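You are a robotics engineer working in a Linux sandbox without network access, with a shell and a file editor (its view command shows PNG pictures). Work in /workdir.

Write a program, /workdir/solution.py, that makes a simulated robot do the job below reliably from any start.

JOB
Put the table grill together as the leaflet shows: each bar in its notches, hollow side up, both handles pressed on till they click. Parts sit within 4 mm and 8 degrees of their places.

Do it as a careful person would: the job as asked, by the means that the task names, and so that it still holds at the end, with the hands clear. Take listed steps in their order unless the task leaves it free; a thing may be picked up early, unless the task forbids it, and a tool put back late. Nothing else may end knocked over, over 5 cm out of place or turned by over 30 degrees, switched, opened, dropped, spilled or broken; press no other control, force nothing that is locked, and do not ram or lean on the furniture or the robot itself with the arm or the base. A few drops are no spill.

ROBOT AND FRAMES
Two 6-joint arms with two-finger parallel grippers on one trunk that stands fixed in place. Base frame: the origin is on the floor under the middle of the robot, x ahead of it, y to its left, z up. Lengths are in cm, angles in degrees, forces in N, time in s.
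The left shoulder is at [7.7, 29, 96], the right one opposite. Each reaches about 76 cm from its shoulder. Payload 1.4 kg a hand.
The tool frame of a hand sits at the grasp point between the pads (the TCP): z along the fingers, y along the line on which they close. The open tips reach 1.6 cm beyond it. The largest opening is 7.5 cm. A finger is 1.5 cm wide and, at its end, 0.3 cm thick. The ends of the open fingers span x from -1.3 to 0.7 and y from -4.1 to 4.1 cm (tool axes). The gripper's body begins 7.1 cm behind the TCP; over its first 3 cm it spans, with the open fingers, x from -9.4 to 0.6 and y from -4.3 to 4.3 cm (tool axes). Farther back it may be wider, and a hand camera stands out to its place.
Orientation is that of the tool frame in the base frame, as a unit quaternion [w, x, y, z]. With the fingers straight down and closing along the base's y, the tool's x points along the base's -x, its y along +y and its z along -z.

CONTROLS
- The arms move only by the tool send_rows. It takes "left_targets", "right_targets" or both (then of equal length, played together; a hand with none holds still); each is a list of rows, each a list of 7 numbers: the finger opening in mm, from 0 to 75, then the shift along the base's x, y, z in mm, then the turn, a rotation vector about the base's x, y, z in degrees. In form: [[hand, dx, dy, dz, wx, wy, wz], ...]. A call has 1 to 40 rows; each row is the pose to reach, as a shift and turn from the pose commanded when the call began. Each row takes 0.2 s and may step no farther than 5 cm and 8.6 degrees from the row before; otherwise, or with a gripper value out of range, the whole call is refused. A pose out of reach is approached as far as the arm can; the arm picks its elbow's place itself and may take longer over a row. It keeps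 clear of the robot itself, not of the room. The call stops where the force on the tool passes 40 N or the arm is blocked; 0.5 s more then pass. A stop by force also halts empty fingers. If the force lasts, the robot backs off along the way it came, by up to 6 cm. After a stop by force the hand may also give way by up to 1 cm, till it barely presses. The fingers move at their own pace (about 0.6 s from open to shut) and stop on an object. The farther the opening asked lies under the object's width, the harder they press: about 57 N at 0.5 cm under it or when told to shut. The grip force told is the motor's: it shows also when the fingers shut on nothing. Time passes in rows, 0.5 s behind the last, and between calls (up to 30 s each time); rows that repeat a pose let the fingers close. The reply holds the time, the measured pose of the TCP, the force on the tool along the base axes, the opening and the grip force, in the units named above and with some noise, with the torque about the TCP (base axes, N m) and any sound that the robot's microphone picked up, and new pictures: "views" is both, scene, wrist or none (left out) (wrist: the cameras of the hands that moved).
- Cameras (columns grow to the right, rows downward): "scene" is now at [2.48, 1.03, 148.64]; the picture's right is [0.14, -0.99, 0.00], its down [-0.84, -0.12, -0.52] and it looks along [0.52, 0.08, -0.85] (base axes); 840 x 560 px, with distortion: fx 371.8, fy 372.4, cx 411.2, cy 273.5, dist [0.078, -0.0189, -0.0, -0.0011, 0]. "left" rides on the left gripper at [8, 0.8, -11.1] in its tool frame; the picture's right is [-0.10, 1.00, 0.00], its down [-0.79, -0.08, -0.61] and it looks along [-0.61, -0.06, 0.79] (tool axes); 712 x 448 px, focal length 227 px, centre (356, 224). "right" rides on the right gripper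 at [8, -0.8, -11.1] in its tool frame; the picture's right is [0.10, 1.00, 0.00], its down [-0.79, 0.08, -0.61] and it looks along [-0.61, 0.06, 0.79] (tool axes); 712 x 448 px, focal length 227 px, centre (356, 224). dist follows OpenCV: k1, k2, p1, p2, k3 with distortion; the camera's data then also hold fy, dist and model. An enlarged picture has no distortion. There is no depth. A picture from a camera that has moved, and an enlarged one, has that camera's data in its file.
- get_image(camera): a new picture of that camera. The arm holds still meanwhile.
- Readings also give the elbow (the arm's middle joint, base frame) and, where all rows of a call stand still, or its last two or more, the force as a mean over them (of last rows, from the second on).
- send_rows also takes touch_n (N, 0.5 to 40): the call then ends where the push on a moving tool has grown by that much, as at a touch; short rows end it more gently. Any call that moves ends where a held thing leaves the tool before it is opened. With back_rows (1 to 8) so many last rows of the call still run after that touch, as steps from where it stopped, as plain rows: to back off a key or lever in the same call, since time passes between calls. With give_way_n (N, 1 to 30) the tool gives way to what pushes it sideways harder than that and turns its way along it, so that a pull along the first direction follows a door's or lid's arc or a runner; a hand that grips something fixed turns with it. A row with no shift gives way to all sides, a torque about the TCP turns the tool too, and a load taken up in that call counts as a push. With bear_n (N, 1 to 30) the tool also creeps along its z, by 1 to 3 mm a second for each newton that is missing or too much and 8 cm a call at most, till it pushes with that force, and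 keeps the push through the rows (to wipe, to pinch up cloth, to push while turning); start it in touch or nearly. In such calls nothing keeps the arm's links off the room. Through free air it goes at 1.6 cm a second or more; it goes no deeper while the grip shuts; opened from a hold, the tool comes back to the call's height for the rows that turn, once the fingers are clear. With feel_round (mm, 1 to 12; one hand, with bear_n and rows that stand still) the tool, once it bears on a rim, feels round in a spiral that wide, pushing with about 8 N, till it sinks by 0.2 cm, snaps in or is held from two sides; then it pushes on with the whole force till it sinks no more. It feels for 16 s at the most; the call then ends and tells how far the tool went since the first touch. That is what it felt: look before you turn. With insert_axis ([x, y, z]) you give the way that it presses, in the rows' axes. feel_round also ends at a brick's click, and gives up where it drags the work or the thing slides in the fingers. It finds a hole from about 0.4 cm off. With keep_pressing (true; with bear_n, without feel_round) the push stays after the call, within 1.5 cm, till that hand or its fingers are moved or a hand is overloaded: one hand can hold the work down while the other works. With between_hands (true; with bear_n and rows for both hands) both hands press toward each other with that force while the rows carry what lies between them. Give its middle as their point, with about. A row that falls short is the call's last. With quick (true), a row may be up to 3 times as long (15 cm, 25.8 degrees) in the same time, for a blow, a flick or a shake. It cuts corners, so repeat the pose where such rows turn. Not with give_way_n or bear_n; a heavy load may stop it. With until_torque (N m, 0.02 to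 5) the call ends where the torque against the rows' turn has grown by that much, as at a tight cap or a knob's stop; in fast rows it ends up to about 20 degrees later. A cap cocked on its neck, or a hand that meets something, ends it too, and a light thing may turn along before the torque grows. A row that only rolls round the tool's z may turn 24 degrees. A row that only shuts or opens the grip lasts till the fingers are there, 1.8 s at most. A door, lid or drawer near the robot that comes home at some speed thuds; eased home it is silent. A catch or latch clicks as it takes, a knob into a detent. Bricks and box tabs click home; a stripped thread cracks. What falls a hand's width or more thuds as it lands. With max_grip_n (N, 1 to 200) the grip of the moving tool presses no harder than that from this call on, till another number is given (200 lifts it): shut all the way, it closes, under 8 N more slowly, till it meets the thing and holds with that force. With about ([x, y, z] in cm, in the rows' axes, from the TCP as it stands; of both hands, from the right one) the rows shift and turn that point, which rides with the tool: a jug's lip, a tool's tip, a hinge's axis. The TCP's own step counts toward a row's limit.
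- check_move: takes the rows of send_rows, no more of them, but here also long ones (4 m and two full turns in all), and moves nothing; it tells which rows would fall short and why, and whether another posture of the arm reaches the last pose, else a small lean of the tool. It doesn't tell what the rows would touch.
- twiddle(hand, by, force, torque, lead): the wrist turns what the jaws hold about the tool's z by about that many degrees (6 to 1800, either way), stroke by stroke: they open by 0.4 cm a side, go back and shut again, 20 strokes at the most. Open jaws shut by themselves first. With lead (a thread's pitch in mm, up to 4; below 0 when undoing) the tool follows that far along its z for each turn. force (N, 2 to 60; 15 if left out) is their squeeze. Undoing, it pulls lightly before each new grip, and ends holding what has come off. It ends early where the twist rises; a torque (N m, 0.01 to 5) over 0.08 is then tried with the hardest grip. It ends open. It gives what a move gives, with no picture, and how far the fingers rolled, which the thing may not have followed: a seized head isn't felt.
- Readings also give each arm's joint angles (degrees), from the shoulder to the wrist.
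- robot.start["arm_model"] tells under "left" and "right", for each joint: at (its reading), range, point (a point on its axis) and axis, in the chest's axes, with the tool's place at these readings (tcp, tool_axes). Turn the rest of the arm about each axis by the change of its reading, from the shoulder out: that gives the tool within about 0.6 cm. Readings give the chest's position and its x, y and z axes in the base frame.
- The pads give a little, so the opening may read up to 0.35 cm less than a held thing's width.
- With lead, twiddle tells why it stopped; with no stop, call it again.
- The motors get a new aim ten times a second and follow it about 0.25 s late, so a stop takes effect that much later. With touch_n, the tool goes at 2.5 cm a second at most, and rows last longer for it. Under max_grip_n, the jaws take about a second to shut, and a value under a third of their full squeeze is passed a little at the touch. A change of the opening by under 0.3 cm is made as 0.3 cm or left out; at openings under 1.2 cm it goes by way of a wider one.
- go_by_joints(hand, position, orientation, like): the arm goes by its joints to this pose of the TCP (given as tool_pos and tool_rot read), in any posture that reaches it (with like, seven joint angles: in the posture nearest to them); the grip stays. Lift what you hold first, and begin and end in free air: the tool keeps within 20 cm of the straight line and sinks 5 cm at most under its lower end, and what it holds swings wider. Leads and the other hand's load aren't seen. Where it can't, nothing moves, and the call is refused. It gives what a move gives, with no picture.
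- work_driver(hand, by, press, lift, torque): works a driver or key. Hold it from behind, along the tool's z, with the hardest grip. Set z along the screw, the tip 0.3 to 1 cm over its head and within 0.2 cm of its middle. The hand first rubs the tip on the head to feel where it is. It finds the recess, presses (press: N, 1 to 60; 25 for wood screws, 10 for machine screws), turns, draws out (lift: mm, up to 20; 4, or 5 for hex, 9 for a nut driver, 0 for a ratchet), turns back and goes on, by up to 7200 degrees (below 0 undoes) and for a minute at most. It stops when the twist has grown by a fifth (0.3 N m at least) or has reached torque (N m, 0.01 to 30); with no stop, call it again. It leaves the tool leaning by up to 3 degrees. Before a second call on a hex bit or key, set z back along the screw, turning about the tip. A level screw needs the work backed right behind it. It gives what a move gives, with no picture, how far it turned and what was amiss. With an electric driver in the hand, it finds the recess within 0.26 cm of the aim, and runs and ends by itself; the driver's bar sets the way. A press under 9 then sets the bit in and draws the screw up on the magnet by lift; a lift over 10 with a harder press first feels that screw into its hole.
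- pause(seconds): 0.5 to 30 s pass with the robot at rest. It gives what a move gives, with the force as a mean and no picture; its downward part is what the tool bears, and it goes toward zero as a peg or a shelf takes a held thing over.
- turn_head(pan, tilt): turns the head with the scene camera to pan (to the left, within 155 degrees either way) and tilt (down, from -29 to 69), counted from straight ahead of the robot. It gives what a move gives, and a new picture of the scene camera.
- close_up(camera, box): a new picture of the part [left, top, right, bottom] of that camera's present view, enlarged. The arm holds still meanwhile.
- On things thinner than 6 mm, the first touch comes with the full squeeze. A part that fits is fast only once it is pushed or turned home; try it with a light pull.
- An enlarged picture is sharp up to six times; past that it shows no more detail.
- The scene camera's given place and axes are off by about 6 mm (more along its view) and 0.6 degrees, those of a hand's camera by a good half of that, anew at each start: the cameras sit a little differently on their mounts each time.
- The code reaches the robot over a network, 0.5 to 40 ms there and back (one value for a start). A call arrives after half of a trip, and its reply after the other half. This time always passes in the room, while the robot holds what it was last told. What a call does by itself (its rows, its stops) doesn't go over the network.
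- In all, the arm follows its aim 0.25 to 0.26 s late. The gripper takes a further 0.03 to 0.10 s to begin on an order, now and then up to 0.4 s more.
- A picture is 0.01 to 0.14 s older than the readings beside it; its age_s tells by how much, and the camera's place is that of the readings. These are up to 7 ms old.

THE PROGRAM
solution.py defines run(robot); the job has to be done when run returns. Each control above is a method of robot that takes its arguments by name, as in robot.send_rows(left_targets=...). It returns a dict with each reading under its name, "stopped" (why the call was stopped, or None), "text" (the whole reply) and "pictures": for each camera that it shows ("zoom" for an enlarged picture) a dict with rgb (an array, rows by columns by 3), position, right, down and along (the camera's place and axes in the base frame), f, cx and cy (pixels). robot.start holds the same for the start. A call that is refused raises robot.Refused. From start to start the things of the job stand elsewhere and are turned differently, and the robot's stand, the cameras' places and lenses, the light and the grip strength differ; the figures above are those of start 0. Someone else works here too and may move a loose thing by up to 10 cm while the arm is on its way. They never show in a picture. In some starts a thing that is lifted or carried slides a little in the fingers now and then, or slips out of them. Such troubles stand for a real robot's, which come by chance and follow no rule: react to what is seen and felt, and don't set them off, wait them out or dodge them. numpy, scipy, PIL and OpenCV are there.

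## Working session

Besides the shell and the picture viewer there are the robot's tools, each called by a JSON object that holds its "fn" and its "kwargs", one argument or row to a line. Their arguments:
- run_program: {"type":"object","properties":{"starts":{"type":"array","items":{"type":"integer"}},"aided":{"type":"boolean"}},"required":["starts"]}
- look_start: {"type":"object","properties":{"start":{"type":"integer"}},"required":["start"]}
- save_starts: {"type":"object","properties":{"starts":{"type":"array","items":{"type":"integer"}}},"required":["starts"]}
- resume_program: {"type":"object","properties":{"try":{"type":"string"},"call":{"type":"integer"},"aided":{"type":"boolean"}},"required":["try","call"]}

Start 0 reads:
t: 0.0
left_tool_pos: [30.41, 13.58, 100.26]
left_tool_rot: [0.001, 0.005, 1.0, -0.003]
left_ft_force: [-1.0, 0.1, -0.7]
left_ft_torque: [0.03, 0.0, 0.01]
left_opening: 7.5
left_grasp_force: 0.1
left_joint angles: [29.6, 13.1, 0.0, 84.8, 81.9, 89.8, 29.0]
left_elbow: [12.9, 26.0, 121.69]
right_tool_pos: [25.69, -8.84, 100.24]
right_tool_rot: [-0.001, -0.005, 1.0, 0.005]
right_ft_force: [0.7, -0.5, -0.5]
right_ft_torque: [0.05, 0.0, -0.02]
right_opening: 7.5
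right_grasp_force: 0.1
right_joint angles: [41.1, 10.5, 0.0, 88.0, 81.1, 89.5, 40.5]
right_elbow: [11.11, -25.5, 122.01]
chest position: [0.02, -0.01, 96.0]
chest axes: [[1.0, 0.0, 0.0], [0.0, 1.0, 0.0], [0.0, 0.0, 1.0]]
head pan, tilt: [8.3, 58.5]
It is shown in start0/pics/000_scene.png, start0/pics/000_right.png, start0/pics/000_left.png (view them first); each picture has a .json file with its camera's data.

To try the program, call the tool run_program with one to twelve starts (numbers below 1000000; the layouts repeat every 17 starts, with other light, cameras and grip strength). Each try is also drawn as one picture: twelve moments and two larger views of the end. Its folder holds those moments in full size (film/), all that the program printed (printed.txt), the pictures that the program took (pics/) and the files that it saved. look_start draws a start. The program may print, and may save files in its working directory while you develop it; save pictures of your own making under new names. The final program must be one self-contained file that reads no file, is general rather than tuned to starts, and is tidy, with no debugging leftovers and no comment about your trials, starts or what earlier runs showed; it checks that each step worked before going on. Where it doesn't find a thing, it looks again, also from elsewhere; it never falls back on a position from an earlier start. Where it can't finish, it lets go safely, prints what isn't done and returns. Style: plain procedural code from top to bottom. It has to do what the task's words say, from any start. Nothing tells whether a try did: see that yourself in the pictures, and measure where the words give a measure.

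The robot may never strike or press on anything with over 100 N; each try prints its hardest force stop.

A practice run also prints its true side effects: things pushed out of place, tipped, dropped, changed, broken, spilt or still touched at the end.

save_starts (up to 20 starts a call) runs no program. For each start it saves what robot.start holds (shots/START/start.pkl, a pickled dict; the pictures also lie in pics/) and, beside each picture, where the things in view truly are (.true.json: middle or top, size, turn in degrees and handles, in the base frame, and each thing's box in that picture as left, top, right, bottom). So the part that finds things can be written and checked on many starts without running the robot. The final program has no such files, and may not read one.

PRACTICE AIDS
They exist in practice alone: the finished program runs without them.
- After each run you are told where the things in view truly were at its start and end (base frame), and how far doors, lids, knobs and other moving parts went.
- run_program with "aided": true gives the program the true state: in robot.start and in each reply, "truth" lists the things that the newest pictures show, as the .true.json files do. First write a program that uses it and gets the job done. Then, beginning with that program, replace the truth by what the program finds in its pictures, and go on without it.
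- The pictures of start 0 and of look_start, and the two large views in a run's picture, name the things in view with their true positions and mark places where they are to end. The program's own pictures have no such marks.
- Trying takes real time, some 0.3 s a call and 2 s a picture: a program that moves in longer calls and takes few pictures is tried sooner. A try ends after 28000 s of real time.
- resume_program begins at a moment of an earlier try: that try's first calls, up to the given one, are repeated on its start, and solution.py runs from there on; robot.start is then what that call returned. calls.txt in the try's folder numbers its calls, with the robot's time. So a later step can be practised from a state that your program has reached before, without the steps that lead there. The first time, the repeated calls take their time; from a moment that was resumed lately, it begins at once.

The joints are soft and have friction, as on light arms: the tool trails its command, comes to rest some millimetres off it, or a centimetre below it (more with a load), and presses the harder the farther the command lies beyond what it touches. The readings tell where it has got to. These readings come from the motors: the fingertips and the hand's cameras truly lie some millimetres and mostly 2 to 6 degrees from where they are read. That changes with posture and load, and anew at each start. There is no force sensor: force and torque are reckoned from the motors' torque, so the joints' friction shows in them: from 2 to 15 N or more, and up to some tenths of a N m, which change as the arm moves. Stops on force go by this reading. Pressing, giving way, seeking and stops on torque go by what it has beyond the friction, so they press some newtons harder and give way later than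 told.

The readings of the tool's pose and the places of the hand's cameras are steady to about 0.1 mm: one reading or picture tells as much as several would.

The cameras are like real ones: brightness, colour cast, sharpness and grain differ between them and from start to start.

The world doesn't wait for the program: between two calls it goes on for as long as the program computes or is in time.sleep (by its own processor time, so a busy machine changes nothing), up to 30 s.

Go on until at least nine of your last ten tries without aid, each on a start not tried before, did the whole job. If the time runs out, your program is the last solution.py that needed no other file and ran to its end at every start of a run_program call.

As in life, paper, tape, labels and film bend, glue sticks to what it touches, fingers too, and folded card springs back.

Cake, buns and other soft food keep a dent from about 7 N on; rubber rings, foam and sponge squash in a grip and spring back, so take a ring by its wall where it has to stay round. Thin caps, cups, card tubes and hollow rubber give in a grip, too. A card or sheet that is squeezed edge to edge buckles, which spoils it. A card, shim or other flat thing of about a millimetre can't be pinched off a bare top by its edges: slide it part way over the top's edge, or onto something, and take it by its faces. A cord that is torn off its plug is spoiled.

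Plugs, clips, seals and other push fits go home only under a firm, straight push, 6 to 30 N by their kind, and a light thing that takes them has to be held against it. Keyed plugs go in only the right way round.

```bash
cd /workdir; ls -laR . | head -50; cat start0/pics/*.json; nproc; free -g; python3 -V; python3 -c "import cv2, numpy, scipy; print(cv2.__version__, numpy.__version__, scipy.__version__)"; pip list 2>/dev/null
```

```text
.:
total 16
drwxr-xr-x  4 agent agent 4096 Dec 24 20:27 .
drwxr-xr-x 22 root  root  4096 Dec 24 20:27 ..
drwxr-xr-x  2 agent agent 4096 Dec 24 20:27 pics
drwxr-xr-x  3 agent agent 4096 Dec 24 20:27 start0

./pics:
total 8
drwxr-xr-x 2 agent agent 4096 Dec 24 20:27 .
drwxr-xr-x 4 agent agent 4096 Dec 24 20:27 ..

./start0:
total 12
drwxr-xr-x 3 agent agent 4096 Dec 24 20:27 .
drwxr-xr-x 4 agent agent 4096 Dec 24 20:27 ..
drwxr-xr-x 2 agent agent 4096 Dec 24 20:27 pics

./start0/pics:
total 1660
drwxr-xr-x 2 agent agent   4096 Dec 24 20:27 .
drwxr-xr-x 3 agent agent   4096 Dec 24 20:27 ..
-rw-r--r-- 1 agent agent    198 Jan  1  1970 000_left.json
-rw-r--r-- 1 agent agent 526018 Jan  1  1970 000_left.png
-rw-r--r-- 1 agent agent    193 Jan  1  1970 000_right.json
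-rw-r--r-- 1 agent agent 522864 Jan  1  1970 000_right.png
-rw-r--r-- 1 agent agent    269 Jan  1  1970 000_scene.json
-rw-r--r-- 1 agent agent 625865 Jan  1  1970 000_scene.png
{"position": [22.32, 14.52, 111.29], "right": [0.1081, 0.9941, -0.0053], "down": [0.7854, -0.0822, 0.6134], "along": [0.6094, -0.0705, -0.7897], "f": 226.6, "cx": 356.0, "cy": 224.0, "age_s": 0.021}{"position": [17.63, -9.86, 111.33], "right": [-0.1073, 0.9942, 0.0106], "down": [0.787, 0.0784, 0.612], "along": [0.6077, 0.074, -0.7908], "f": 226.6, "cx": 356.0, "cy": 224.0, "age_s": 0.045}{"position": [2.48, 1.03, 148.64], "right": [0.1441, -0.9896, 0.0], "down": [-0.8433, -0.1228, -0.5232], "along": [0.5177, 0.0754, -0.8522], "f": 371.8, "cx": 411.2, "cy": 273.5, "fy": 372.4, "dist": [0.078, -0.0189, -0.0, -0.0011, 0], "model": "radial", "age_s": 0.03}2
               total        used        free      shared  buff/cache   available
Mem:               3           0           3           0           0           3
Swap:              0           0           0
Python 3.13.15
4.12.0 2.3.5 1.16.1
```

View /workdir/start0/pics/000_scene.png

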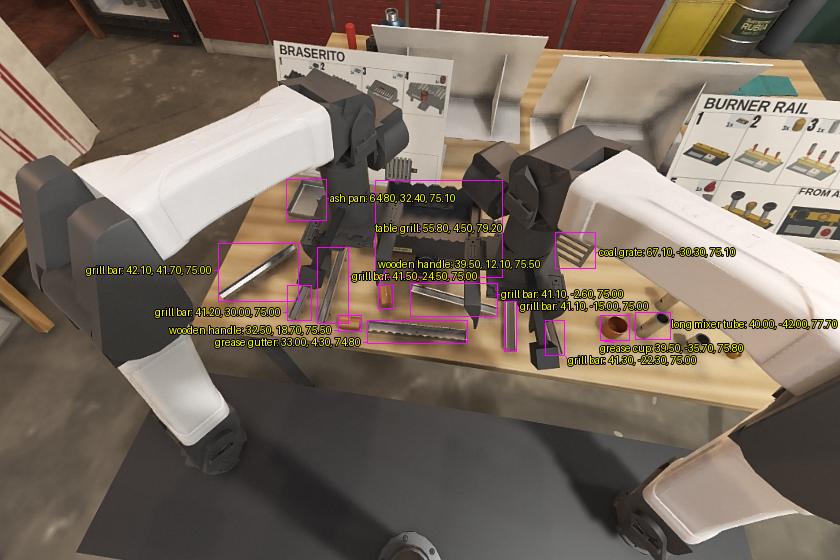

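View /workdir/start0/pics/000_right.png

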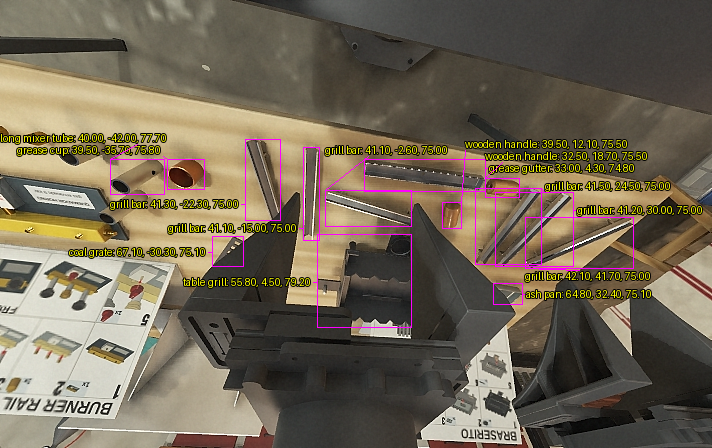

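View /workdir/start0/pics/000_left.png

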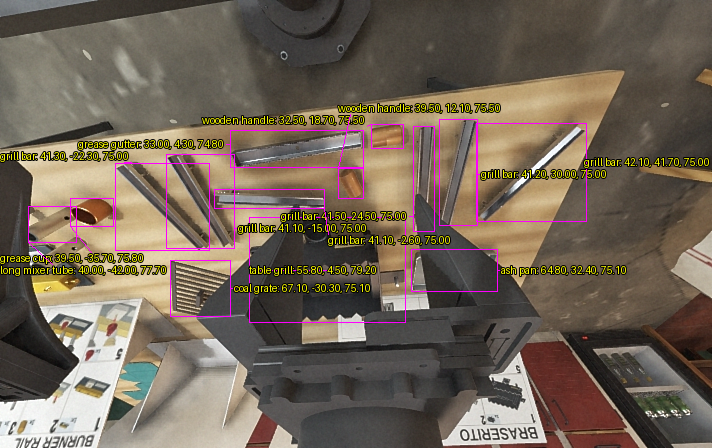

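{"fn": "save_starts", "kwargs": {
  "starts": [0,1,2,3,4,5,6,7,8,9,10,11,12,13,14,15,16]
}}

```text
shots/0: start.pkl, pics/000_scene.true.json, pics/000_right.true.json, pics/000_left.true.json
shots/1: start.pkl, pics/000_scene.true.json, pics/000_right.true.json, pics/000_left.true.json
shots/2: start.pkl, pics/000_scene.true.json, pics/000_right.true.json, pics/000_left.true.json
shots/3: start.pkl, pics/000_scene.true.json, pics/000_right.true.json, pics/000_left.true.json
shots/4: start.pkl, pics/000_scene.true.json, pics/000_right.true.json, pics/000_left.true.json
shots/5: start.pkl, pics/000_scene.true.json, pics/000_right.true.json, pics/000_left.true.json
shots/6: start.pkl, pics/000_scene.true.json, pics/000_right.true.json, pics/000_left.true.json
shots/7: start.pkl, pics/000_scene.true.json, pics/000_right.true.json, pics/000_left.true.json
shots/8: start.pkl, pics/000_scene.true.json, pics/000_right.true.json, pics/000_left.true.json
shots/9: start.pkl, pics/000_scene.true.json, pics/000_right.true.json, pics/000_left.true.json
shots/10: start.pkl, pics/000_scene.true.json, pics/000_right.true.json, pics/000_left.true.json
shots/11: start.pkl, pics/000_scene.true.json, pics/000_right.true.json, pics/000_left.true.json
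shots/12: start.pkl, pics/000_scene.true.json, pics/000_right.true.json, pics/000_left.true.json
shots/13: start.pkl, pics/000_scene.true.json, pics/000_right.true.json, pics/000_left.true.json
shots/14: start.pkl, pics/000_scene.true.json, pics/000_right.true.json, pics/000_left.true.json
shots/15: start.pkl, pics/000_scene.true.json, pics/000_right.true.json, pics/000_left.true.json
shots/16: start.pkl, pics/000_scene.true.json, pics/000_right.true.json, pics/000_left.true.json
```

{"fn": "look_start", "kwargs": {
  "start": 1
}}

```text
t: 0.0
left_tool_pos: [28.65, 17.53, 100.15]
left_tool_rot: [0.004, 0.003, 1.0, 0.003]
left_ft_force: [-0.4, -1.0, 0.0]
left_ft_torque: [-0.02, 0.0, 0.0]
left_opening: 7.49
left_grasp_force: 0.0
left_joint angles: [25.1, 5.4, 0.0, 93.9, 80.3, 90.5, 24.7]
left_elbow: [10.1, 28.09, 122.3]
right_tool_pos: [26.1, -8.59, 100.24]
right_tool_rot: [0.006, -0.005, 1.0, -0.002]
right_ft_force: [0.8, -1.0, -0.2]
right_ft_torque: [0.01, -0.01, 0.01]
right_opening: 7.49
right_grasp_force: 0.2
right_joint angles: [41.5, 11.6, 0.0, 86.6, 81.4, 90.6, 40.9]
right_elbow: [11.51, -25.2, 121.89]
chest position: [-0.02, 0.01, 96.01]
chest axes: [[1.0, 0.0, 0.0], [0.0, 1.0, 0.0], [0.0, 0.0, 1.0]]
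head pan, tilt: [4.1, 57.2]
pictures: runs/002_start1/pics/000_scene.png, runs/002_start1/pics/000_right.png, runs/002_start1/pics/000_left.png
```

```bash
cd /workdir; cat shots/0/pics/000_scene.true.json; echo; python3 -c "
import pickle
d=pickle.load(open('shots/0/start.pkl','rb'))
for k,v in d.items():
    if k=='pictures':
        for c,p in v.items(): print(c,{a:(b.shape if hasattr(b,'shape') else b) for a,b in p.items()})
    else: print(repr(k),repr(v))
"
```

```text
{"time_s": 0.0, "things": [{"name": "table grill", "centre": [55.8, 4.5, 79.2], "size": [32.0, 20.7, 10.5], "yaw": -89.0, "tilt": 0, "foot_top_z": [74.0, 84.5], "box": [375, 180, 502, 277]}, {"name": "ash pan", "centre": [64.8, 32.4, 75.1], "size": [17.4, 11.5, 2.2], "yaw": -94.0, "tilt": 0, "foot_top_z": [74.0, 76.2], "box": [286, 179, 326, 220]}, {"name": "coal grate", "centre": [67.1, -30.3, 75.1], "size": [20.8, 14.2, 2.3], "yaw": 149.0, "tilt": 0, "foot_top_z": [74.0, 76.3], "box": [555, 232, 595, 268]}, {"name": "grease cup", "centre": [39.5, -35.7, 75.8], "size": [4.0, 3.9, 3.5], "yaw": -177.0, "tilt": 0, "foot_top_z": [74.0, 77.5], "box": [600, 315, 629, 340]}, {"name": "grease gutter", "centre": [33.0, 4.3, 74.8], "size": [21.0, 2.4, 1.6], "yaw": -88.0, "tilt": 0, "foot_top_z": [74.0, 75.6], "box": [367, 320, 467, 343]}, {"name": "grill bar", "centre": [41.5, 24.5, 75.0], "size": [2.0, 19.0, 2.1], "yaw": -90.0, "tilt": 0, "foot_top_z": [74.0, 76.1], "box": [317, 247, 348, 323]}, {"name": "grill bar", "centre": [41.2, 30.0, 75.0], "size": [2.0, 19.0, 2.1], "yaw": -95.0, "tilt": 0, "foot_top_z": [74.0, 76.1], "box": [287, 285, 311, 320]}, {"name": "grill bar", "centre": [42.1, 41.7, 75.0], "size": [2.0, 19.0, 2.1], "yaw": -127.0, "tilt": 0, "foot_top_z": [74.0, 76.1], "box": [218, 243, 298,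 301]}, {"name": "grill bar", "centre": [41.1, -15.0, 75.0], "size": [2.0, 19.0, 2.1], "yaw": -89.0, "tilt": 0, "foot_top_z": [74.0, 76.1], "box": [504, 301, 516, 351]}, {"name": "grill bar", "centre": [41.3, -22.3, 75.0], "size": [2.0, 19.0, 2.1], "yaw": -78.0, "tilt": 0, "foot_top_z": [74.0, 76.1], "box": [545, 320, 564, 355]}, {"name": "grill bar", "centre": [41.1, -2.6, 75.0], "size": [2.0, 19.0, 2.1], "yaw": -9.0, "tilt": 0, "foot_top_z": [74.0, 76.1], "box": [410, 283, 497, 316]}, {"name": "wooden handle", "centre": [32.5, 18.7, 75.5], "size": [3.0, 3.0, 4.6], "yaw": -87.0, "tilt": 88, "foot_top_z": [73.9, 77.0], "box": [338, 315, 361, 331]}, {"name": "wooden handle", "centre": [39.5, 12.1, 75.5], "size": [3.0, 3.0, 4.6], "yaw": 17.0, "tilt": 88, "foot_top_z": [73.9, 77.0], "box": [378, 285, 393, 308]}, {"name": "long mixer tube", "centre": [40.0, -42.0, 77.7], "size": [2.5, 2.5, 7.5], "yaw": -90.0, "tilt": 0, "foot_top_z": [74.0, 81.5], "box": [635, 312, 670, 339]}]}
'stopped' None
'text' 't: 0.0\nleft_tool_pos: [30.41, 13.58, 100.26]\nleft_tool_rot: [0.001, 0.005, 1.0, -0.003]\nleft_ft_force: [-1.0, 0.1, -0.7]\nleft_ft_torque: [0.03, 0.0, 0.01]\nleft_opening: 7.5\nleft_grasp_force: 0.1\nleft_joint angles: [29.6, 13.1, 0.0, 84.8, 81.9, 89.8, 29.0]\nleft_elbow: [12.9, 26.0, 121.69]\nright_tool_pos: [25.69, -8.84, 100.24]\nright_tool_rot: [-0.001, -0.005, 1.0, 0.005]\nright_ft_force: [0.7, -0.5, -0.5]\nright_ft_torque: [0.05, 0.0, -0.02]\nright_opening: 7.5\nright_grasp_force: 0.1\nright_joint angles: [41.1, 10.5, 0.0, 88.0, 81.1, 89.5, 40.5]\nright_elbow: [11.11, -25.5, 122.01]\nchest position: [0.02, -0.01, 96.0]\nchest axes: [[1.0, 0.0, 0.0], [0.0, 1.0, 0.0], [0.0, 0.0, 1.0]]\nhead pan, tilt: [8.3, 58.5]'
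't' 0.0
'left_tool_pos' [30.41, 13.58, 100.26]
'left_tool_rot' [0.001, 0.005, 1.0, -0.003]
'left_ft_force' [-1.0, 0.1, -0.7]
'left_ft_torque' [0.03, 0.0, 0.01]
'left_opening' 7.5
'left_grasp_force' 0.1
'left_joint angles' [29.6, 13.1, 0.0, 84.8, 81.9, 89.8, 29.0]
'left_elbow' [12.9, 26.0, 121.69]
'right_tool_pos' [25.69, -8.84, 100.24]
'right_tool_rot' [-0.001, -0.005, 1.0, 0.005]
'right_ft_force' [0.7, -0.5, -0.5]
'right_ft_torque' [0.05, 0.0, -0.02]
'right_opening' 7.5
'right_grasp_force' 0.1
'right_joint angles' [41.1, 10.5, 0.0, 88.0, 81.1, 89.5, 40.5]
'right_elbow' [11.11, -25.5, 122.01]
'chest position' [0.02, -0.01, 96.0]
'chest axes' [[1.0, 0.0, 0.0], [0.0, 1.0, 0.0], [0.0, 0.0, 1.0]]
'head pan, tilt' [8.3, 58.5]
scene {'position': (3,), 'right': (3,), 'down': (3,), 'along': (3,), 'f': 371.8, 'cx': 411.2, 'cy': 273.5, 'fy': 372.4, 'dist': (5,), 'model': 'radial', 'age_s': 0.03, 'rgb': (560, 840, 3)}
right {'position': (3,), 'right': (3,), 'down': (3,), 'along': (3,), 'f': 226.6, 'cx': 356.0, 'cy': 224.0, 'age_s': 0.045, 'rgb': (448, 712, 3)}
left {'position': (3,), 'right': (3,), 'down': (3,), 'along': (3,), 'f': 226.6, 'cx': 356.0, 'cy': 224.0, 'age_s': 0.021, 'rgb': (448, 712, 3)}
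'arm_model' {'left': {'at': [29.64, 13.13, 0.0, 84.78, 81.9, 89.76, 29.01], 'range': [[-148.0, 173.0], [-88.0, 118.0], [0.0, 0.0], [2.0, 175.0], [-88.0, 88.0], [2.0, 178.0], [-118.0, 118.0]], 'point': [[6.0, 30.0, -4.09], [7.74, 29.01, 0.0], [7.74, 29.01, 0.0], [12.95, 26.04, 25.71], [34.76, 13.64, 28.28], [38.21, 11.67, 20.9], [34.78, 13.61, 17.35]], 'axis': [[0.0, 0.0, -1.0], [0.4945, 0.8692, 0.0], [0.0, 0.0, 0.0], [0.4945, 0.8692, 0.0], [0.4945, 0.8692, 0.0], [0.8692, -0.4945, 0.0035], [-0.001, 0.0053, 1.0]], 'slides': [False, False, False, False, False, False, False], 'tcp': [30.4, 13.58, 4.25], 'tool_axes': [[-0.9999, 0.011, -0.001], [0.011, 0.9999, -0.0053], [0.001, -0.0053, -1.0]]}, 'right': {'at': [41.07, 10.51, 0.0, 88.02, 81.11, 89.48, 40.5], 'range': [[-148.0, 173.0], [-88.0, 118.0], [0.0, 0.0], [2.0, 175.0], [-88.0, 88.0], [2.0, 178.0], [-118.0, 118.0]], 'point': [[6.0, -30.0, -4.09], [7.51, -28.68, 0.0], [7.51, -28.68, 0.0], [11.14, -25.52, 25.96], [30.07, -9.02, 28.26], [33.09, -6.4, 20.88], [30.11, -8.95, 17.33]], 'axis': [[0.0, 0.0, 1.0], [-0.657, 0.7539, 0.0], [0.0, 0.0, 0.0], [-0.657, 0.7539, 0.0], [-0.657, 0.7539, 0.0], [-0.7539, -0.6569, -0.0062], [-0.0013, 0.0109, -0.9999]], 'slides': [False, False, False, False, False, False, False], 'tcp': [25.69, -8.85, 4.23], 'tool_axes': [[-1.0, -0.0099, 0.0012], [-0.0099, 0.9999, 0.0109], [-0.0013, 0.0109, -0.9999]]}}
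```

View /workdir/runs/002_start1/pics/000_scene.png

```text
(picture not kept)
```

```bash
cd /workdir; cat > solution.py <<'EOF'
import numpy as np
def run(robot):
    s=robot.start
    L=np.array(s['left_tool_pos']);R=np.array(s['right_tool_pos'])
    dl=(np.array([18,48,108])-L)*10; dr=(np.array([18,-48,108])-R)*10
    n=12
    r=robot.send_rows(left_targets=[[75,*(dl*(i+1)/n),0,0,0] for i in range(n)],right_targets=[[75,*(dr*(i+1)/n),0,0,0] for i in range(n)],views='scene')
    print(r['text'])
    for box in ([270,30,470,190],[275,55,365,125],[360,55,450,125],[275,115,365,185],[360,115,450,185],[370,170,510,280],[270,160,370,230],[530,190,660,280],[300,260,440,350],[420,260,560,360]):
        r=robot.close_up(camera='scene',box=box)
        print({k:(v if k!='rgb' else v.shape) for k,v in r['pictures']['zoom'].items()})
    print(r.keys()); print(r['text'])
    import json
    print(json.dumps(r.get('truth')))
EOF
```

```text
(no output)
```

{"fn": "run_program", "kwargs": {
  "starts": [0],
  "aided": true
}}

```text
start 0: the program ran to its end; ended at 2 s after 11 calls; force stops 0; side effects: none; picture: runs/003_start0/film.png
truly, at the start (base frame, cm): table grill middle [55.8, 4.5, 79.2], turned -89.0 degrees; ash pan middle [64.8, 32.4, 75.1], turned -94.0 degrees; coal grate middle [67.1, -30.3, 75.1], turned 149.0 degrees; grease cup middle [39.5, -35.7, 75.8], turned -177.0 degrees; grease gutter middle [33.0, 4.3, 74.8], turned -88.0 degrees; grill bar middle [41.5, 24.5, 75.0], turned -90.0 degrees; grill bar middle [41.2, 30.0, 75.0], turned -95.0 degrees; grill bar middle [42.1, 41.7, 75.0], turned -127.0 degrees; grill bar middle [41.1, -15.0, 75.0], turned -89.0 degrees; grill bar middle [41.3, -22.3, 75.0], turned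 -78.0 degrees; grill bar middle [41.1, -2.6, 75.0], turned -9.0 degrees; wooden handle middle [32.5, 18.7, 75.5], turned -87.0 degrees; wooden handle middle [39.5, 12.1, 75.5], turned 17.0 degrees; long mixer tube middle [40.0, -42.0, 77.7], turned -90.0 degrees
truly, at the end (base frame, cm): table grill middle [55.8, 4.5, 79.2], turned -89.0 degrees; ash pan middle [64.8, 32.4, 75.1], turned -94.0 degrees; coal grate middle [67.1, -30.3, 75.1], turned 149.0 degrees; grease cup middle [39.5, -35.7, 75.8], turned -177.0 degrees; grease gutter middle [33.0, 4.3, 74.8], turned -88.0 degrees; grill bar middle [41.5, 24.5, 75.0], turned -90.0 degrees; grill bar middle [41.2, 30.0, 75.0], turned -95.0 degrees; grill bar middle [42.1, 41.7, 75.0], turned -127.0 degrees; grill bar middle [41.1, -15.0, 75.0], turned -89.0 degrees; grill bar middle [41.3, -22.3, 75.0], turned -78.0 degrees; grill bar middle [41.1, -2.6, 75.0], turned -9.0 degrees; wooden handle middle [32.5, 18.7, 75.5], turned -87.0 degrees; wooden handle middle [39.5, 12.1, 75.5], turned 17.0 degrees; long mixer tube middle [40.0, -42.0, 77.7], turned -90.0 degrees; short mixer tube middle [38.0, -50.0, 76.5], turned -90.0 degrees; long mixer tube middle [47.0, -47.0, 77.7], turned -90.0 degrees
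 array([ 0.1441, -0.9896,  0.    ]), 'down': array([-0.8433, -0.1228, -0.5232]), 'along': array([ 0.5177,  0.0754, -0.8522]), 'f': 2108.8, 'cx': -22.7, 'cy': 76.2, 'age_s': 0.031, 'rgb': (564, 840, 3)}
dict_keys(['stopped', 'text', '5.67 times; it has an f, cx and cy of its own', 'truth', 'pictures'])
5.67 times; it has an f, cx and cy of its own
[{"name": "table grill", "centre": [55.8, 4.5, 79.2], "size": [32.0, 20.7, 10.5], "yaw": -89.0, "tilt": 0, "foot_top_z": [74.0, 84.5]}, {"name": "ash pan", "centre": [64.8, 32.4, 75.1], "size": [17.4, 11.5, 2.2], "yaw": -94.0, "tilt": 0, "foot_top_z": [74.0, 76.2]}, {"name": "coal grate", "centre": [67.1, -30.3, 75.1], "size": [20.8, 14.2, 2.3], "yaw": 149.0, "tilt": 0, "foot_top_z": [74.0, 76.3]}, {"name": "grease cup", "centre": [39.5, -35.7, 75.8], "size": [4.0, 3.9, 3.5], "yaw": -177.0, "tilt": 0, "foot_top_z": [74.0, 77.5]}, {"name": "grease gutter", "centre": [33.0, 4.3, 74.8], "size": [21.0, 2.4, 1.6], "yaw": -88.0, "tilt": 0, "foot_top_z": [74.0, 75.6]}, {"name": "grill bar", "centre": [41.5, 24.5, 75.0], "size": [2.0, 19.0, 2.1], "yaw": -90.0, "tilt": 0, "foot_top_z": [74.0, 76.1]}, {"name": "grill bar", "centre": [41.2, 30.0, 75.0], "size": [2.0, 19.0, 2.1], "yaw": -95.0, "tilt": 0, "foot_top_z": [74.0, 76.1]}, {"name": "grill bar", "centre": [42.1, 41.7, 75.0], "size": [2.0, 19.0, 2.1], "yaw": -127.0, "tilt": 0, "foot_top_z": [74.0, 76.1]}, {"name": "grill bar", "centre": [41.1, -15.0, 75.0], "size": [2.0, 19.0, 2.1], "yaw": -89.0, "tilt": 0, "foot_top_z": [74.0, 76.1]}, {"name": "grill bar", "centre": [41.3, -22.3, 75.0], "size": [2.0, 19.0, 2.1], "yaw": -78.0, "tilt": 0, "foot_top_z": [74.0, 76.1]}, {"name": "grill bar", "centre": [41.1, -2.6, 75.0], "size": [2.0, 19.0, 2.1], "yaw": -9.0, "tilt": 0, "foot_top_z": [74.0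, 76.1]}, {"name": "wooden handle", "centre": [32.5, 18.7, 75.5], "size": [3.0, 3.0, 4.6], "yaw": -87.0, "tilt": 88, "foot_top_z": [73.9, 77.0]}, {"name": "wooden handle", "centre": [39.5, 12.1, 75.5], "size": [3.0, 3.0, 4.6], "yaw": 17.0, "tilt": 88, "foot_top_z": [73.9, 77.0]}, {"name": "long mixer tube", "centre": [40.0, -42.0, 77.7], "size": [2.5, 2.5, 7.5], "yaw": -90.0, "tilt": 0, "foot_top_z": [74.0, 81.5]}, {"name": "short mixer tube", "centre": [38.0, -50.0, 76.5], "size": [2.5, 2.5, 5.0], "yaw": -90.0, "tilt": 0, "foot_top_z": [74.0, 79.0]}, {"name": "long mixer tube", "centre": [47.0, -47.0, 77.7], "size": [2.5, 2.5, 7.5], "yaw": -90.0, "tilt": 0, "foot_top_z": [74.0, 81.5]}]
```

```bash
cd /workdir; ls -R runs/003_start0; cat runs/003_start0/printed.txt | head -40; cat runs/003_start0/calls.txt
```

```text
runs/003_start0:
calls.txt
film
film.png
pics
printed.txt
solution.py

runs/003_start0/film:
00_0s.png
01_0s.png
02_0s.png
03_2s.png
04_2s.png
05_2s.png
06_2s.png
07_2s.png
08_2s.png
09_2s.png
10_2s.png
11_2s.png

runs/003_start0/pics:
000_left.json
000_left.png
000_right.json
000_right.png
000_scene.json
000_scene.png
001_scene.json
001_scene.png
002_zoom.json
002_zoom.png
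003_zoom.json
003_zoom.png
004_zoom.json
004_zoom.png
005_zoom.json
005_zoom.png
006_zoom.json
006_zoom.png
007_zoom.json
007_zoom.png
008_zoom.json
008_zoom.png
009_zoom.json
009_zoom.png
010_zoom.json
010_zoom.png
011_zoom.json
011_zoom.png
t: 1.6
left_tool_pos: [25.84, 27.74, 103.35]
left_tool_rot: [0.008, -0.011, 1.0, 0.001]
left_ft_force: [2.5, 0.1, 1.9]
left_ft_torque: [-0.05, -0.06, 0.08]
left_opening: 7.5
left_grasp_force: 0.0
left_joint angles: [5.2, -5.9, 0.0, 97.8, 87.3, 90.2, 6.6]
left_elbow: [5.3, 30.13, 122.3]
right_tool_pos: [23.73, -23.79, 103.17]
right_tool_rot: [0.009, 0.008, 1.0, 0.004]
right_ft_force: [3.5, 1.4, 1.9]
right_ft_torque: [0.01, -0.01, -0.06]
right_opening: 7.5
right_grasp_force: 0.0
right_joint angles: [15.4, -9.1, 0.0, 100.9, 87.0, 89.8, 16.2]
right_elbow: [3.91, -30.59, 122.08]
right hand out of reach, approached as far as the arm can: row 5 (row 5: joint 4 at its end (1 is at the shoulder); short by 1.1 cm and 0.0 degrees)
left joints allow a turn about the tool's z of: [0.0, 0.0]
right joints allow a turn about the tool's z of: [30.0, -60.0]
chest position: [0.01, -0.01, 96.0]
chest axes: [[1.0, 0.0, 0.0], [0.0, 1.0, 0.0], [0.0, 0.0, 1.0]]
head pan, tilt: [8.3, 58.5]
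{'position': array([  2.47,   1.03, 148.64]), 'right': array([ 0.1441, -0.9896,  0.    ]), 'down': array([-0.8433, -0.1228, -0.5232]), 'along': array([ 0.5177,  0.0753, -0.8522]), 'f': 1362.0, 'cx': 567.5, 'cy': 865.2, 'age_s': 0.048, 'rgb': (564, 840, 3)}
{'position': array([  2.48,   1.03, 148.64]), 'right': array([ 0.1441, -0.9896,  0.    ]), 'down': array([-0.8433, -0.1228, -0.5232]), 'along': array([ 0.5177,  0.0754, -0.8522]), 'f': 3099.4, 'cx': 1162.7, 'cy': 1774.7, 'age_s': 0.031, 'rgb': (564, 840, 3)}
{'position': array([  2.47,   1.03, 148.64]), 'right': array([ 0.1441, -0.9896,  0.    ]), 'down': array([-0.8433, -0.1228, -0.5232]), 'along': array([ 0.5177,  0.0754, -0.8522]), 'f': 3139.6, 'cx': 470.7, 'cy': 1799.7, 'age_s': 0.024, 'rgb': (564, 840, 3)}
{'position': array([  2.47,   1.03, 148.64]), 'right': array([ 0.1441, -0.9896,  0.    ]), 'down': array([-0.8433, -0.1228, -0.5232]), 'along': array([ 0.5177,  0.0754, -0.8522]), 'f': 3046.3, 'cx': 1156.0, 'cy': 1278.1, 'age_s': 0.041, 'rgb': (564, 840, 3)}
{'position': array([  2.48,   1.03, 148.64]), 'right': array([ 0.1441, -0.9896,  0.    ]), 'down': array([-0.8433, -0.1228, -0.5232]), 'along': array([ 0.5177,  0.0754, -0.8522]), 'f': 3070.9, 'cx': 470.3, 'cy': 1289.6, 'age_s': 0.024, 'rgb': (564, 840, 3)}
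{'position': array([  2.48,   1.03, 148.64]), 'right': array([ 0.1441, -0.9896,  0.    ]), 'down': array([-0.8433, -0.1228, -0.5232]), 'along': array([ 0.5177,  0.0754, -0.8522]), 'f': 1921.7, 'cx': 272.0, 'cy': 530.8, 'age_s': 0.031, 'rgb': (564, 840, 3)}
{'position': array([  2.47,   1.03, 148.64]), 'right': array([ 0.1441, -0.9896,  0.    ]), 'down': array([-0.8433, -0.1228, -0.5232]), 'along': array([ 0.5177,  0.0754, -0.8522]), 'f': 3018.7, 'cx': 1151.6, 'cy': 912.4, 'age_s': 0.048, 'rgb': (564, 840, 3)}
{'position': array([  2.48,   1.03, 148.64]), 'right': array([ 0.1441, -0.9896,  0.    ]), 'down': array([-0.8433, -0.1228, -0.5232]), 'along': array([ 0.5177,  0.0754, -0.8522]), 'f': 2358.8, 'cx': -721.2, 'cy': 523.2, 'age_s': 0.031, 'rgb': (564, 840, 3)}
{'position': array([  2.48,   1.03, 148.64]), 'right': array([ 0.1441, -0.9896,  0.    ]), 'down': array([-0.8433, -0.1228, -0.5232]), 'along': array([ 0.5177,  0.0754, -0.8522]), 'f': 2244.4, 'cx': 666.0, 'cy': 93.0, 'age_s': 0.048, 'rgb': (564, 840, 3)}
{'position': array([  2.48,   1.03, 148.64]), 'right': array([ 0.1441, -0.9896,  0.    ]), 'down': array([-0.8433, -0.1228, -0.5232]), 'along': array([ 0.5177,  0.0754, -0.8522]), 'f': 2108.8, 'cx': -22.7, 'cy': 76.2, 'age_s': 0.031, 'rgb': (564, 840, 3)}
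dict_keys(['stopped', 'text', '5.67 times; it has an f, cx and cy of its own', 'truth', 'pictures'])
5.67 times; it has an f, cx and cy of its own
[{"name": "table grill", "centre": [55.8, 4.5, 79.2], "size": [32.0, 20.7, 10.5], "yaw": -89.0, "tilt": 0, "foot_top_z": [74.0, 84.5]}, {"name": "ash pan", "centre": [64.8, 32.4, 75.1], "size": [17.4, 11.5, 2.2], "yaw": -94.0, "tilt": 0, "foot_top_z": [74.0, 76.2]}, {"name": "coal grate", "centre": [67.1, -30.3, 75.1], "size": [20.8, 14.2, 2.3], "yaw": 149.0, "tilt": 0, "foot_top_z": [74.0, 76.3]}, {"name": "grease cup", "centre": [39.5, -35.7, 75.8], "size": [4.0, 3.9, 3.5], "yaw": -177.0, "tilt": 0, "foot_top_z": [74.0, 77.5]}, {"name": "grease gutter", "centre": [33.0, 4.3, 74.8], "size": [21.0, 2.4, 1.6], "yaw": -88.0, "tilt": 0, "foot_top_z": [74.0, 75.6]}, {"name": "grill bar", "centre": [41.5, 24.5, 75.0], "size": [2.0, 19.0, 2.1], "yaw": -90.0, "tilt": 0, "foot_top_z": [74.0, 76.1]}, {"name": "grill bar", "centre": [41.2, 30.0, 75.0], "size": [2.0, 19.0, 2.1], "yaw": -95.0, "tilt": 0, "foot_top_z": [74.0, 76.1]}, {"name": "grill bar", "centre": [42.1, 41.7, 75.0], "size": [2.0, 19.0, 2.1], "yaw": -127.0, "tilt": 0, "foot_top_z": [74.0, 76.1]}, {"name": "grill bar", "centre": [41.1, -15.0, 75.0], "size": [2.0, 19.0, 2.1], "yaw": -89.0, "tilt": 0, "foot_top_z": [74.0, 76.1]}, {"name": "grill bar", "centre": [41.3, -22.3, 75.0], "size": [2.0, 19.0, 2.1], "yaw": -78.0, "tilt": 0, "foot_top_z": [74.0, 76.1]}, {"name": "grill bar", "centre": [41.1, -2.6, 75.0], "size": [2.0, 19.0, 2.1], "yaw": -9.0, "tilt": 0, "foot_top_z": [74.0, 76.1]}, {"name": "wooden handle", "centre": [32.5, 18.7, 75.5], "size": [3.0, 3.0, 4.6], "yaw": -87.0, "tilt": 88, "foot_top_z": [73.9, 77.0]}, {"name": "wooden handle", "centre": [39.5, 12.1, 75.5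], "size": [3.0, 3.0, 4.6], "yaw": 17.0, "tilt": 88, "foot_top_z": [73.9, 77.0]}, {"name": "long mixer tube", "centre": [40.0, -42.0, 77.7], "size": [2.5, 2.5, 7.5], "yaw": -90.0, "tilt": 0, "foot_top_z": [74.0, 81.5]}, {"name": "short mixer tube", "centre": [38.0, -50.0, 76.5], "size": [2.5, 2.5, 5.0], "yaw": -90.0, "tilt": 0, "foot_top_z": [74.0, 79.0]}, {"name": "long mixer tube", "centre": [47.0, -47.0, 77.7], "size": [2.5, 2.5, 7.5], "yaw": -90.0, "tilt": 0, "foot_top_z": [74.0, 81.5]}]
1 1.6 s send_rows
2 1.6 s close_up
3 1.7 s close_up
4 1.7 s close_up
5 1.8 s close_up
6 1.8 s close_up
7 1.9 s close_up
8 1.9 s close_up
9 2.0 s close_up
10 2.0 s close_up
11 2.1 s close_up
```

View /workdir/runs/003_start0/pics/001_scene.png

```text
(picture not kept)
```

View /workdir/runs/003_start0/pics/002_zoom.png

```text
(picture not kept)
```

View /workdir/runs/003_start0/pics/007_zoom.png

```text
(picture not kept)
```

View /workdir/runs/003_start0/pics/003_zoom.png

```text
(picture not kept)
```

View /workdir/runs/003_start0/pics/004_zoom.png

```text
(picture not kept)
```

View /workdir/runs/003_start0/pics/005_zoom.png

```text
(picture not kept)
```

View /workdir/runs/003_start0/pics/008_zoom.png

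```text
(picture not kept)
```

View /workdir/runs/003_start0/pics/009_zoom.png

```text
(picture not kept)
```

View /workdir/runs/003_start0/pics/010_zoom.png

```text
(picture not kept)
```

View /workdir/runs/003_start0/pics/011_zoom.png

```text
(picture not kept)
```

```bash
cd /workdir; python3 -c "
import json,pickle
for s in range(17):
    seen=[]
    for c in ('scene','left','right'):
        for t in json.load(open(f'shots/{s}/pics/000_{c}.true.json'))['things']:
            k=(t['name'],tuple(t['centre']))
            if k not in [x[0] for x in seen]: seen.append((k,t))
    d=pickle.load(open(f'shots/{s}/start.pkl','rb'))
    print('==',s,d['chest position'],d['head pan, tilt'],d['pictures']['scene']['f'],d['pictures']['left']['f'])
    ab={'table grill':'G','ash pan':'pan','coal grate':'grate','grease cup':'cup','grease gutter':'gut','grill bar':'b','wooden handle':'h'}
    print('; '.join(f\"{ab[t['name']]} {t['centre'][0]:.0f},{t['centre'][1]:.0f}{','+str(t['centre'][2]) if t['name'] in ('table grill',) else ''} y{t['yaw']:.0f}{' t'+str(t['tilt']) if t['tilt'] else ''}\" for k,t in sorted(seen,key=lambda x:x[0][0]) if t['name'] in ab))
    if s==0: sizes={}
    for k,t in seen: sizes.setdefault(t['name'],set()).add(tuple(t['size']))
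print(sizes)
"
```

```text
== 0 [0.02, -0.01, 96.0] [8.3, 58.5] 371.8 226.6
pan 65,32 y-94; grate 67,-30 y149; cup 40,-36 y-177; gut 33,4 y-88; b 42,24 y-90; b 41,30 y-95; b 42,42 y-127; b 41,-15 y-89; b 41,-22 y-78; b 41,-3 y-9; G 56,4,79.2 y-89; h 32,19 y-87 t88; h 40,12 y17 t88
== 1 [-0.02, 0.01, 96.01] [4.1, 57.2] 381.3 226.6
pan 61,40 y-85; grate 65,-22 y-68; cup 41,3 y-82; gut 35,5 y-93; b 42,30 y-90; b 43,35 y-87; b 42,45 y111; b 42,-10 y-88; b 40,-18 y-102; b 44,-31 y93; G 57,10,79.2 y-88; h 38,22 y-87 t88; h 41,14 y120 t88
== 2 [0.01, 0.0, 96.01] [3.5, 55.0] 358.5 226.6
pan 66,37 y-75; grate 77,-26 y119; cup 46,-6 y-111; gut 39,-0 y-87; b 45,25 y-96; b 46,30 y-90; b 50,42 y-25; b 46,-15 y-90; b 54,-23 y-77; b 49,-35 y-90; G 63,4,79.2 y-91; h 39,35 y-180 t88; h 46,3 y-57 t88
== 3 [0.01, 0.01, 96.0] [-2.4, 58.1] 400.3 226.6
pan 67,25 y-91; grate 70,-39 y-124; cup 44,-16 y-47; gut 38,-8 y-92; b 48,15 y-91; b 46,22 y-79; b 48,33 y-122; b 44,-24 y-87; b 44,-30 y-86; b 46,-38 y-102; G 60,-5,79.2 y-90; h 44,8 y-150 t88; h 44,-3 y82 t88
== 4 [0.01, 0.01, 96.02] [4.7, 55.0] 314.1 226.6
pan 66,51 y-102; grate 74,-19 y-157; cup 45,3 y11; gut 38,11 y-82; b 50,35 y-93; b 44,42 y-84; b 44,49 y84; b 45,-5 y-95; b 46,-10 y-97; b 47,-22 y125; G 60,15,79.2 y-87; h 41,27 y120 t88; h 36,34 y80 t88
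== 5 [-0.0, 0.01, 96.0] [2.7, 55.8] 337.6 226.6
pan 66,33 y84; grate 78,-32 y-116; cup 46,-30 y-177; gut 36,-1 y-89; b 46,21 y-92; b 48,26 y-94; b 44,33 y101; b 47,-20 y-90; b 48,-24 y-88; b 57,-40 y-159; G 62,-1,79.2 y-89; h 45,4 y-19 t88; h 46,-6 y-116 t88
== 6 [-0.01, 0.01, 96.0] [-7.6, 64.1] 359.1 226.6
pan 64,28 y-91; grate 78,-32 y117; cup 60,-28 y170; gut 36,2 y-89; b 46,20 y-90; b 46,24 y-89; b 53,41 y80; b 48,-20 y-96; b 46,-24 y-90; b 42,-37 y-124; G 58,0,79.2 y-93; h 42,-13 y52 t88; h 42,14 y169 t88
== 7 [-0.0, 0.01, 95.99] [2.6, 58.5] 355.3 226.6
pan 61,24 y-90; grate 71,-40 y163; cup 32,-21 y-99; gut 34,-4 y-78; b 40,16 y-90; b 40,22 y-84; b 37,33 y-134; b 47,-25 y-90; b 47,-44 y91; b 43,-35 y-100; G 55,-5,79.2 y-90; h 35,10 y-4 t88; h 41,-3 y176 t88
== 8 [0.0, -0.01, 96.0] [6.3, 58.5] 305.9 226.6
pan 60,42 y-94; grate 63,-24 y-71; cup 38,-31 y-174; gut 37,5 y-75; b 42,30 y-90; b 42,34 y-90; b 36,47 y1; b 40,-10 y-89; b 41,-16 y-90; b 42,-20 y-90; G 55,10,79.2 y-89; h 37,20 y-168 t88; h 43,41 y-139 t88
== 9 [-0.01, -0.0, 95.99] [9.8, 60.5] 352.2 226.6
pan 61,37 y-79; grate 69,-24 y-173; cup 39,3 y-156; gut 31,1 y-89; b 42,24 y-90; b 39,28 y-90; b 40,36 y-68; b 42,-15 y-97; b 39,-20 y-94; b 42,-30 y-81; G 55,5,79.2 y-90; h 42,20 y-173 t88; h 39,13 y-156 t88
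== 10 [-0.0, -0.0, 96.01] [-5.3, 59.2] 383.9 226.6
pan 66,26 y-91; grate 76,-33 y-6; cup 44,-4 y44; gut 37,1 y-97; b 49,34 y-77; b 45,20 y-91; b 49,25 y-85; b 50,-25 y-87; b 46,-30 y-90; b 49,-38 y-82; G 60,-4,79.2 y-91; h 43,15 y-29 t88; h 41,-16 y162 t88
== 11 [0.0, -0.02, 96.01] [-0.5, 54.4] 320.7 226.6
pan 64,33 y-89; grate 68,-25 y86; cup 46,10 y180; gut 40,7 y-91; b 47,25 y-87; b 46,31 y-91; b 46,34 y-90; b 46,-15 y-89; b 46,-22 y-84; b 45,-31 y67; G 60,5,79.2 y-90; h 52,46 y-8 t88; h 39,44 y106 t88
== 12 [-0.0, -0.01, 96.0] [14.4, 59.3] 410.9 226.6
pan 62,34 y-94; grate 69,-30 y-80; cup 41,-10 y-82; gut 32,10 y80; b 42,24 y-90; b 42,30 y-95; b 40,36 y-93; b 48,-36 y91; b 43,-16 y-98; b 43,-27 y-66; G 56,5,79.2 y-94; h 46,45 y53 t88; h 41,2 y-69 t88
== 13 [0.01, -0.0, 95.99] [3.1, 51.9] 341.5 226.6
pan 66,28 y-83; grate 77,-32 y88; cup 54,-39 y134; gut 38,-4 y-96; b 46,20 y-86; b 44,28 y-98; b 51,42 y-92; b 44,-20 y-87; b 46,-25 y-88; b 54,-31 y-90; G 60,0,79.2 y-90; h 45,-1 y-167 t88; h 38,12 y-130 t88
== 14 [-0.01, 0.0, 96.01] [11.6, 56.0] 357.4 226.6
pan 68,45 y-92; grate 78,-14 y173; cup 45,12 y9; gut 39,15 y-91; b 46,53 y117; b 47,40 y-86; b 46,44 y-90; b 50,-6 y-91; b 55,-14 y-89; b 53,-24 y-99; G 60,14,79.2 y-90; h 45,34 y174 t88; h 40,0 y173 t88
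== 15 [-0.0, 0.02, 96.0] [8.9, 57.1] 425.0 226.6
pan 62,34 y-89; grate 69,-30 y-178; cup 41,-7 y102; gut 32,6 y-93; b 42,24 y-90; b 45,32 y-90; b 44,42 y131; b 39,-15 y-91; b 44,-23 y-87; b 41,-32 y-104; G 57,4,79.2 y-90; h 40,14 y-77 t88; h 40,4 y-27 t88
== 16 [0.02, 0.02, 95.99] [7.6, 59.2] 312.5 226.6
pan 61,43 y-97; grate 66,-25 y34; cup 40,16 y-66; gut 32,8 y-91; b 44,29 y-90; b 39,33 y-89; b 42,46 y-27; b 42,-10 y-90; b 40,-16 y-98; b 40,-28 y86; G 55,9,79.2 y-89; h 33,40 y178 t88; h 39,-3 y93 t88
{'table grill': {(32.0, 20.7, 10.5)}, 'ash pan': {(17.4, 11.5, 2.2)}, 'coal grate': {(20.8, 14.2, 2.3)}, 'grease cup': {(4.0, 3.9, 3.5)}, 'grease gutter': {(21.0, 2.4, 1.6)}, 'grill bar': {(2.0, 19.0, 2.1)}, 'wooden handle': {(3.0, 3.0, 4.6)}, 'long mixer tube': {(2.5, 2.5, 7.5)}, 'short mixer tube': {(2.5, 2.5, 5.0)}, 'brass jet': {(1.8, 1.8, 2.2)}}
```

```bash
cd /workdir; python3 -c "
import cv2,numpy as np
ims=[cv2.imread(f'shots/{s}/pics/000_scene.png')[20:400,120:740] for s in range(2,14)]
ims=[cv2.resize(i,None,fx=0.85,fy=0.85,interpolation=cv2.INTER_AREA) for i in ims]
cv2.imwrite('pics/m1.png',np.vstack([np.hstack(ims[i:i+3]) for i in range(0,12,3)]))
"
```

```text
(no output)
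```

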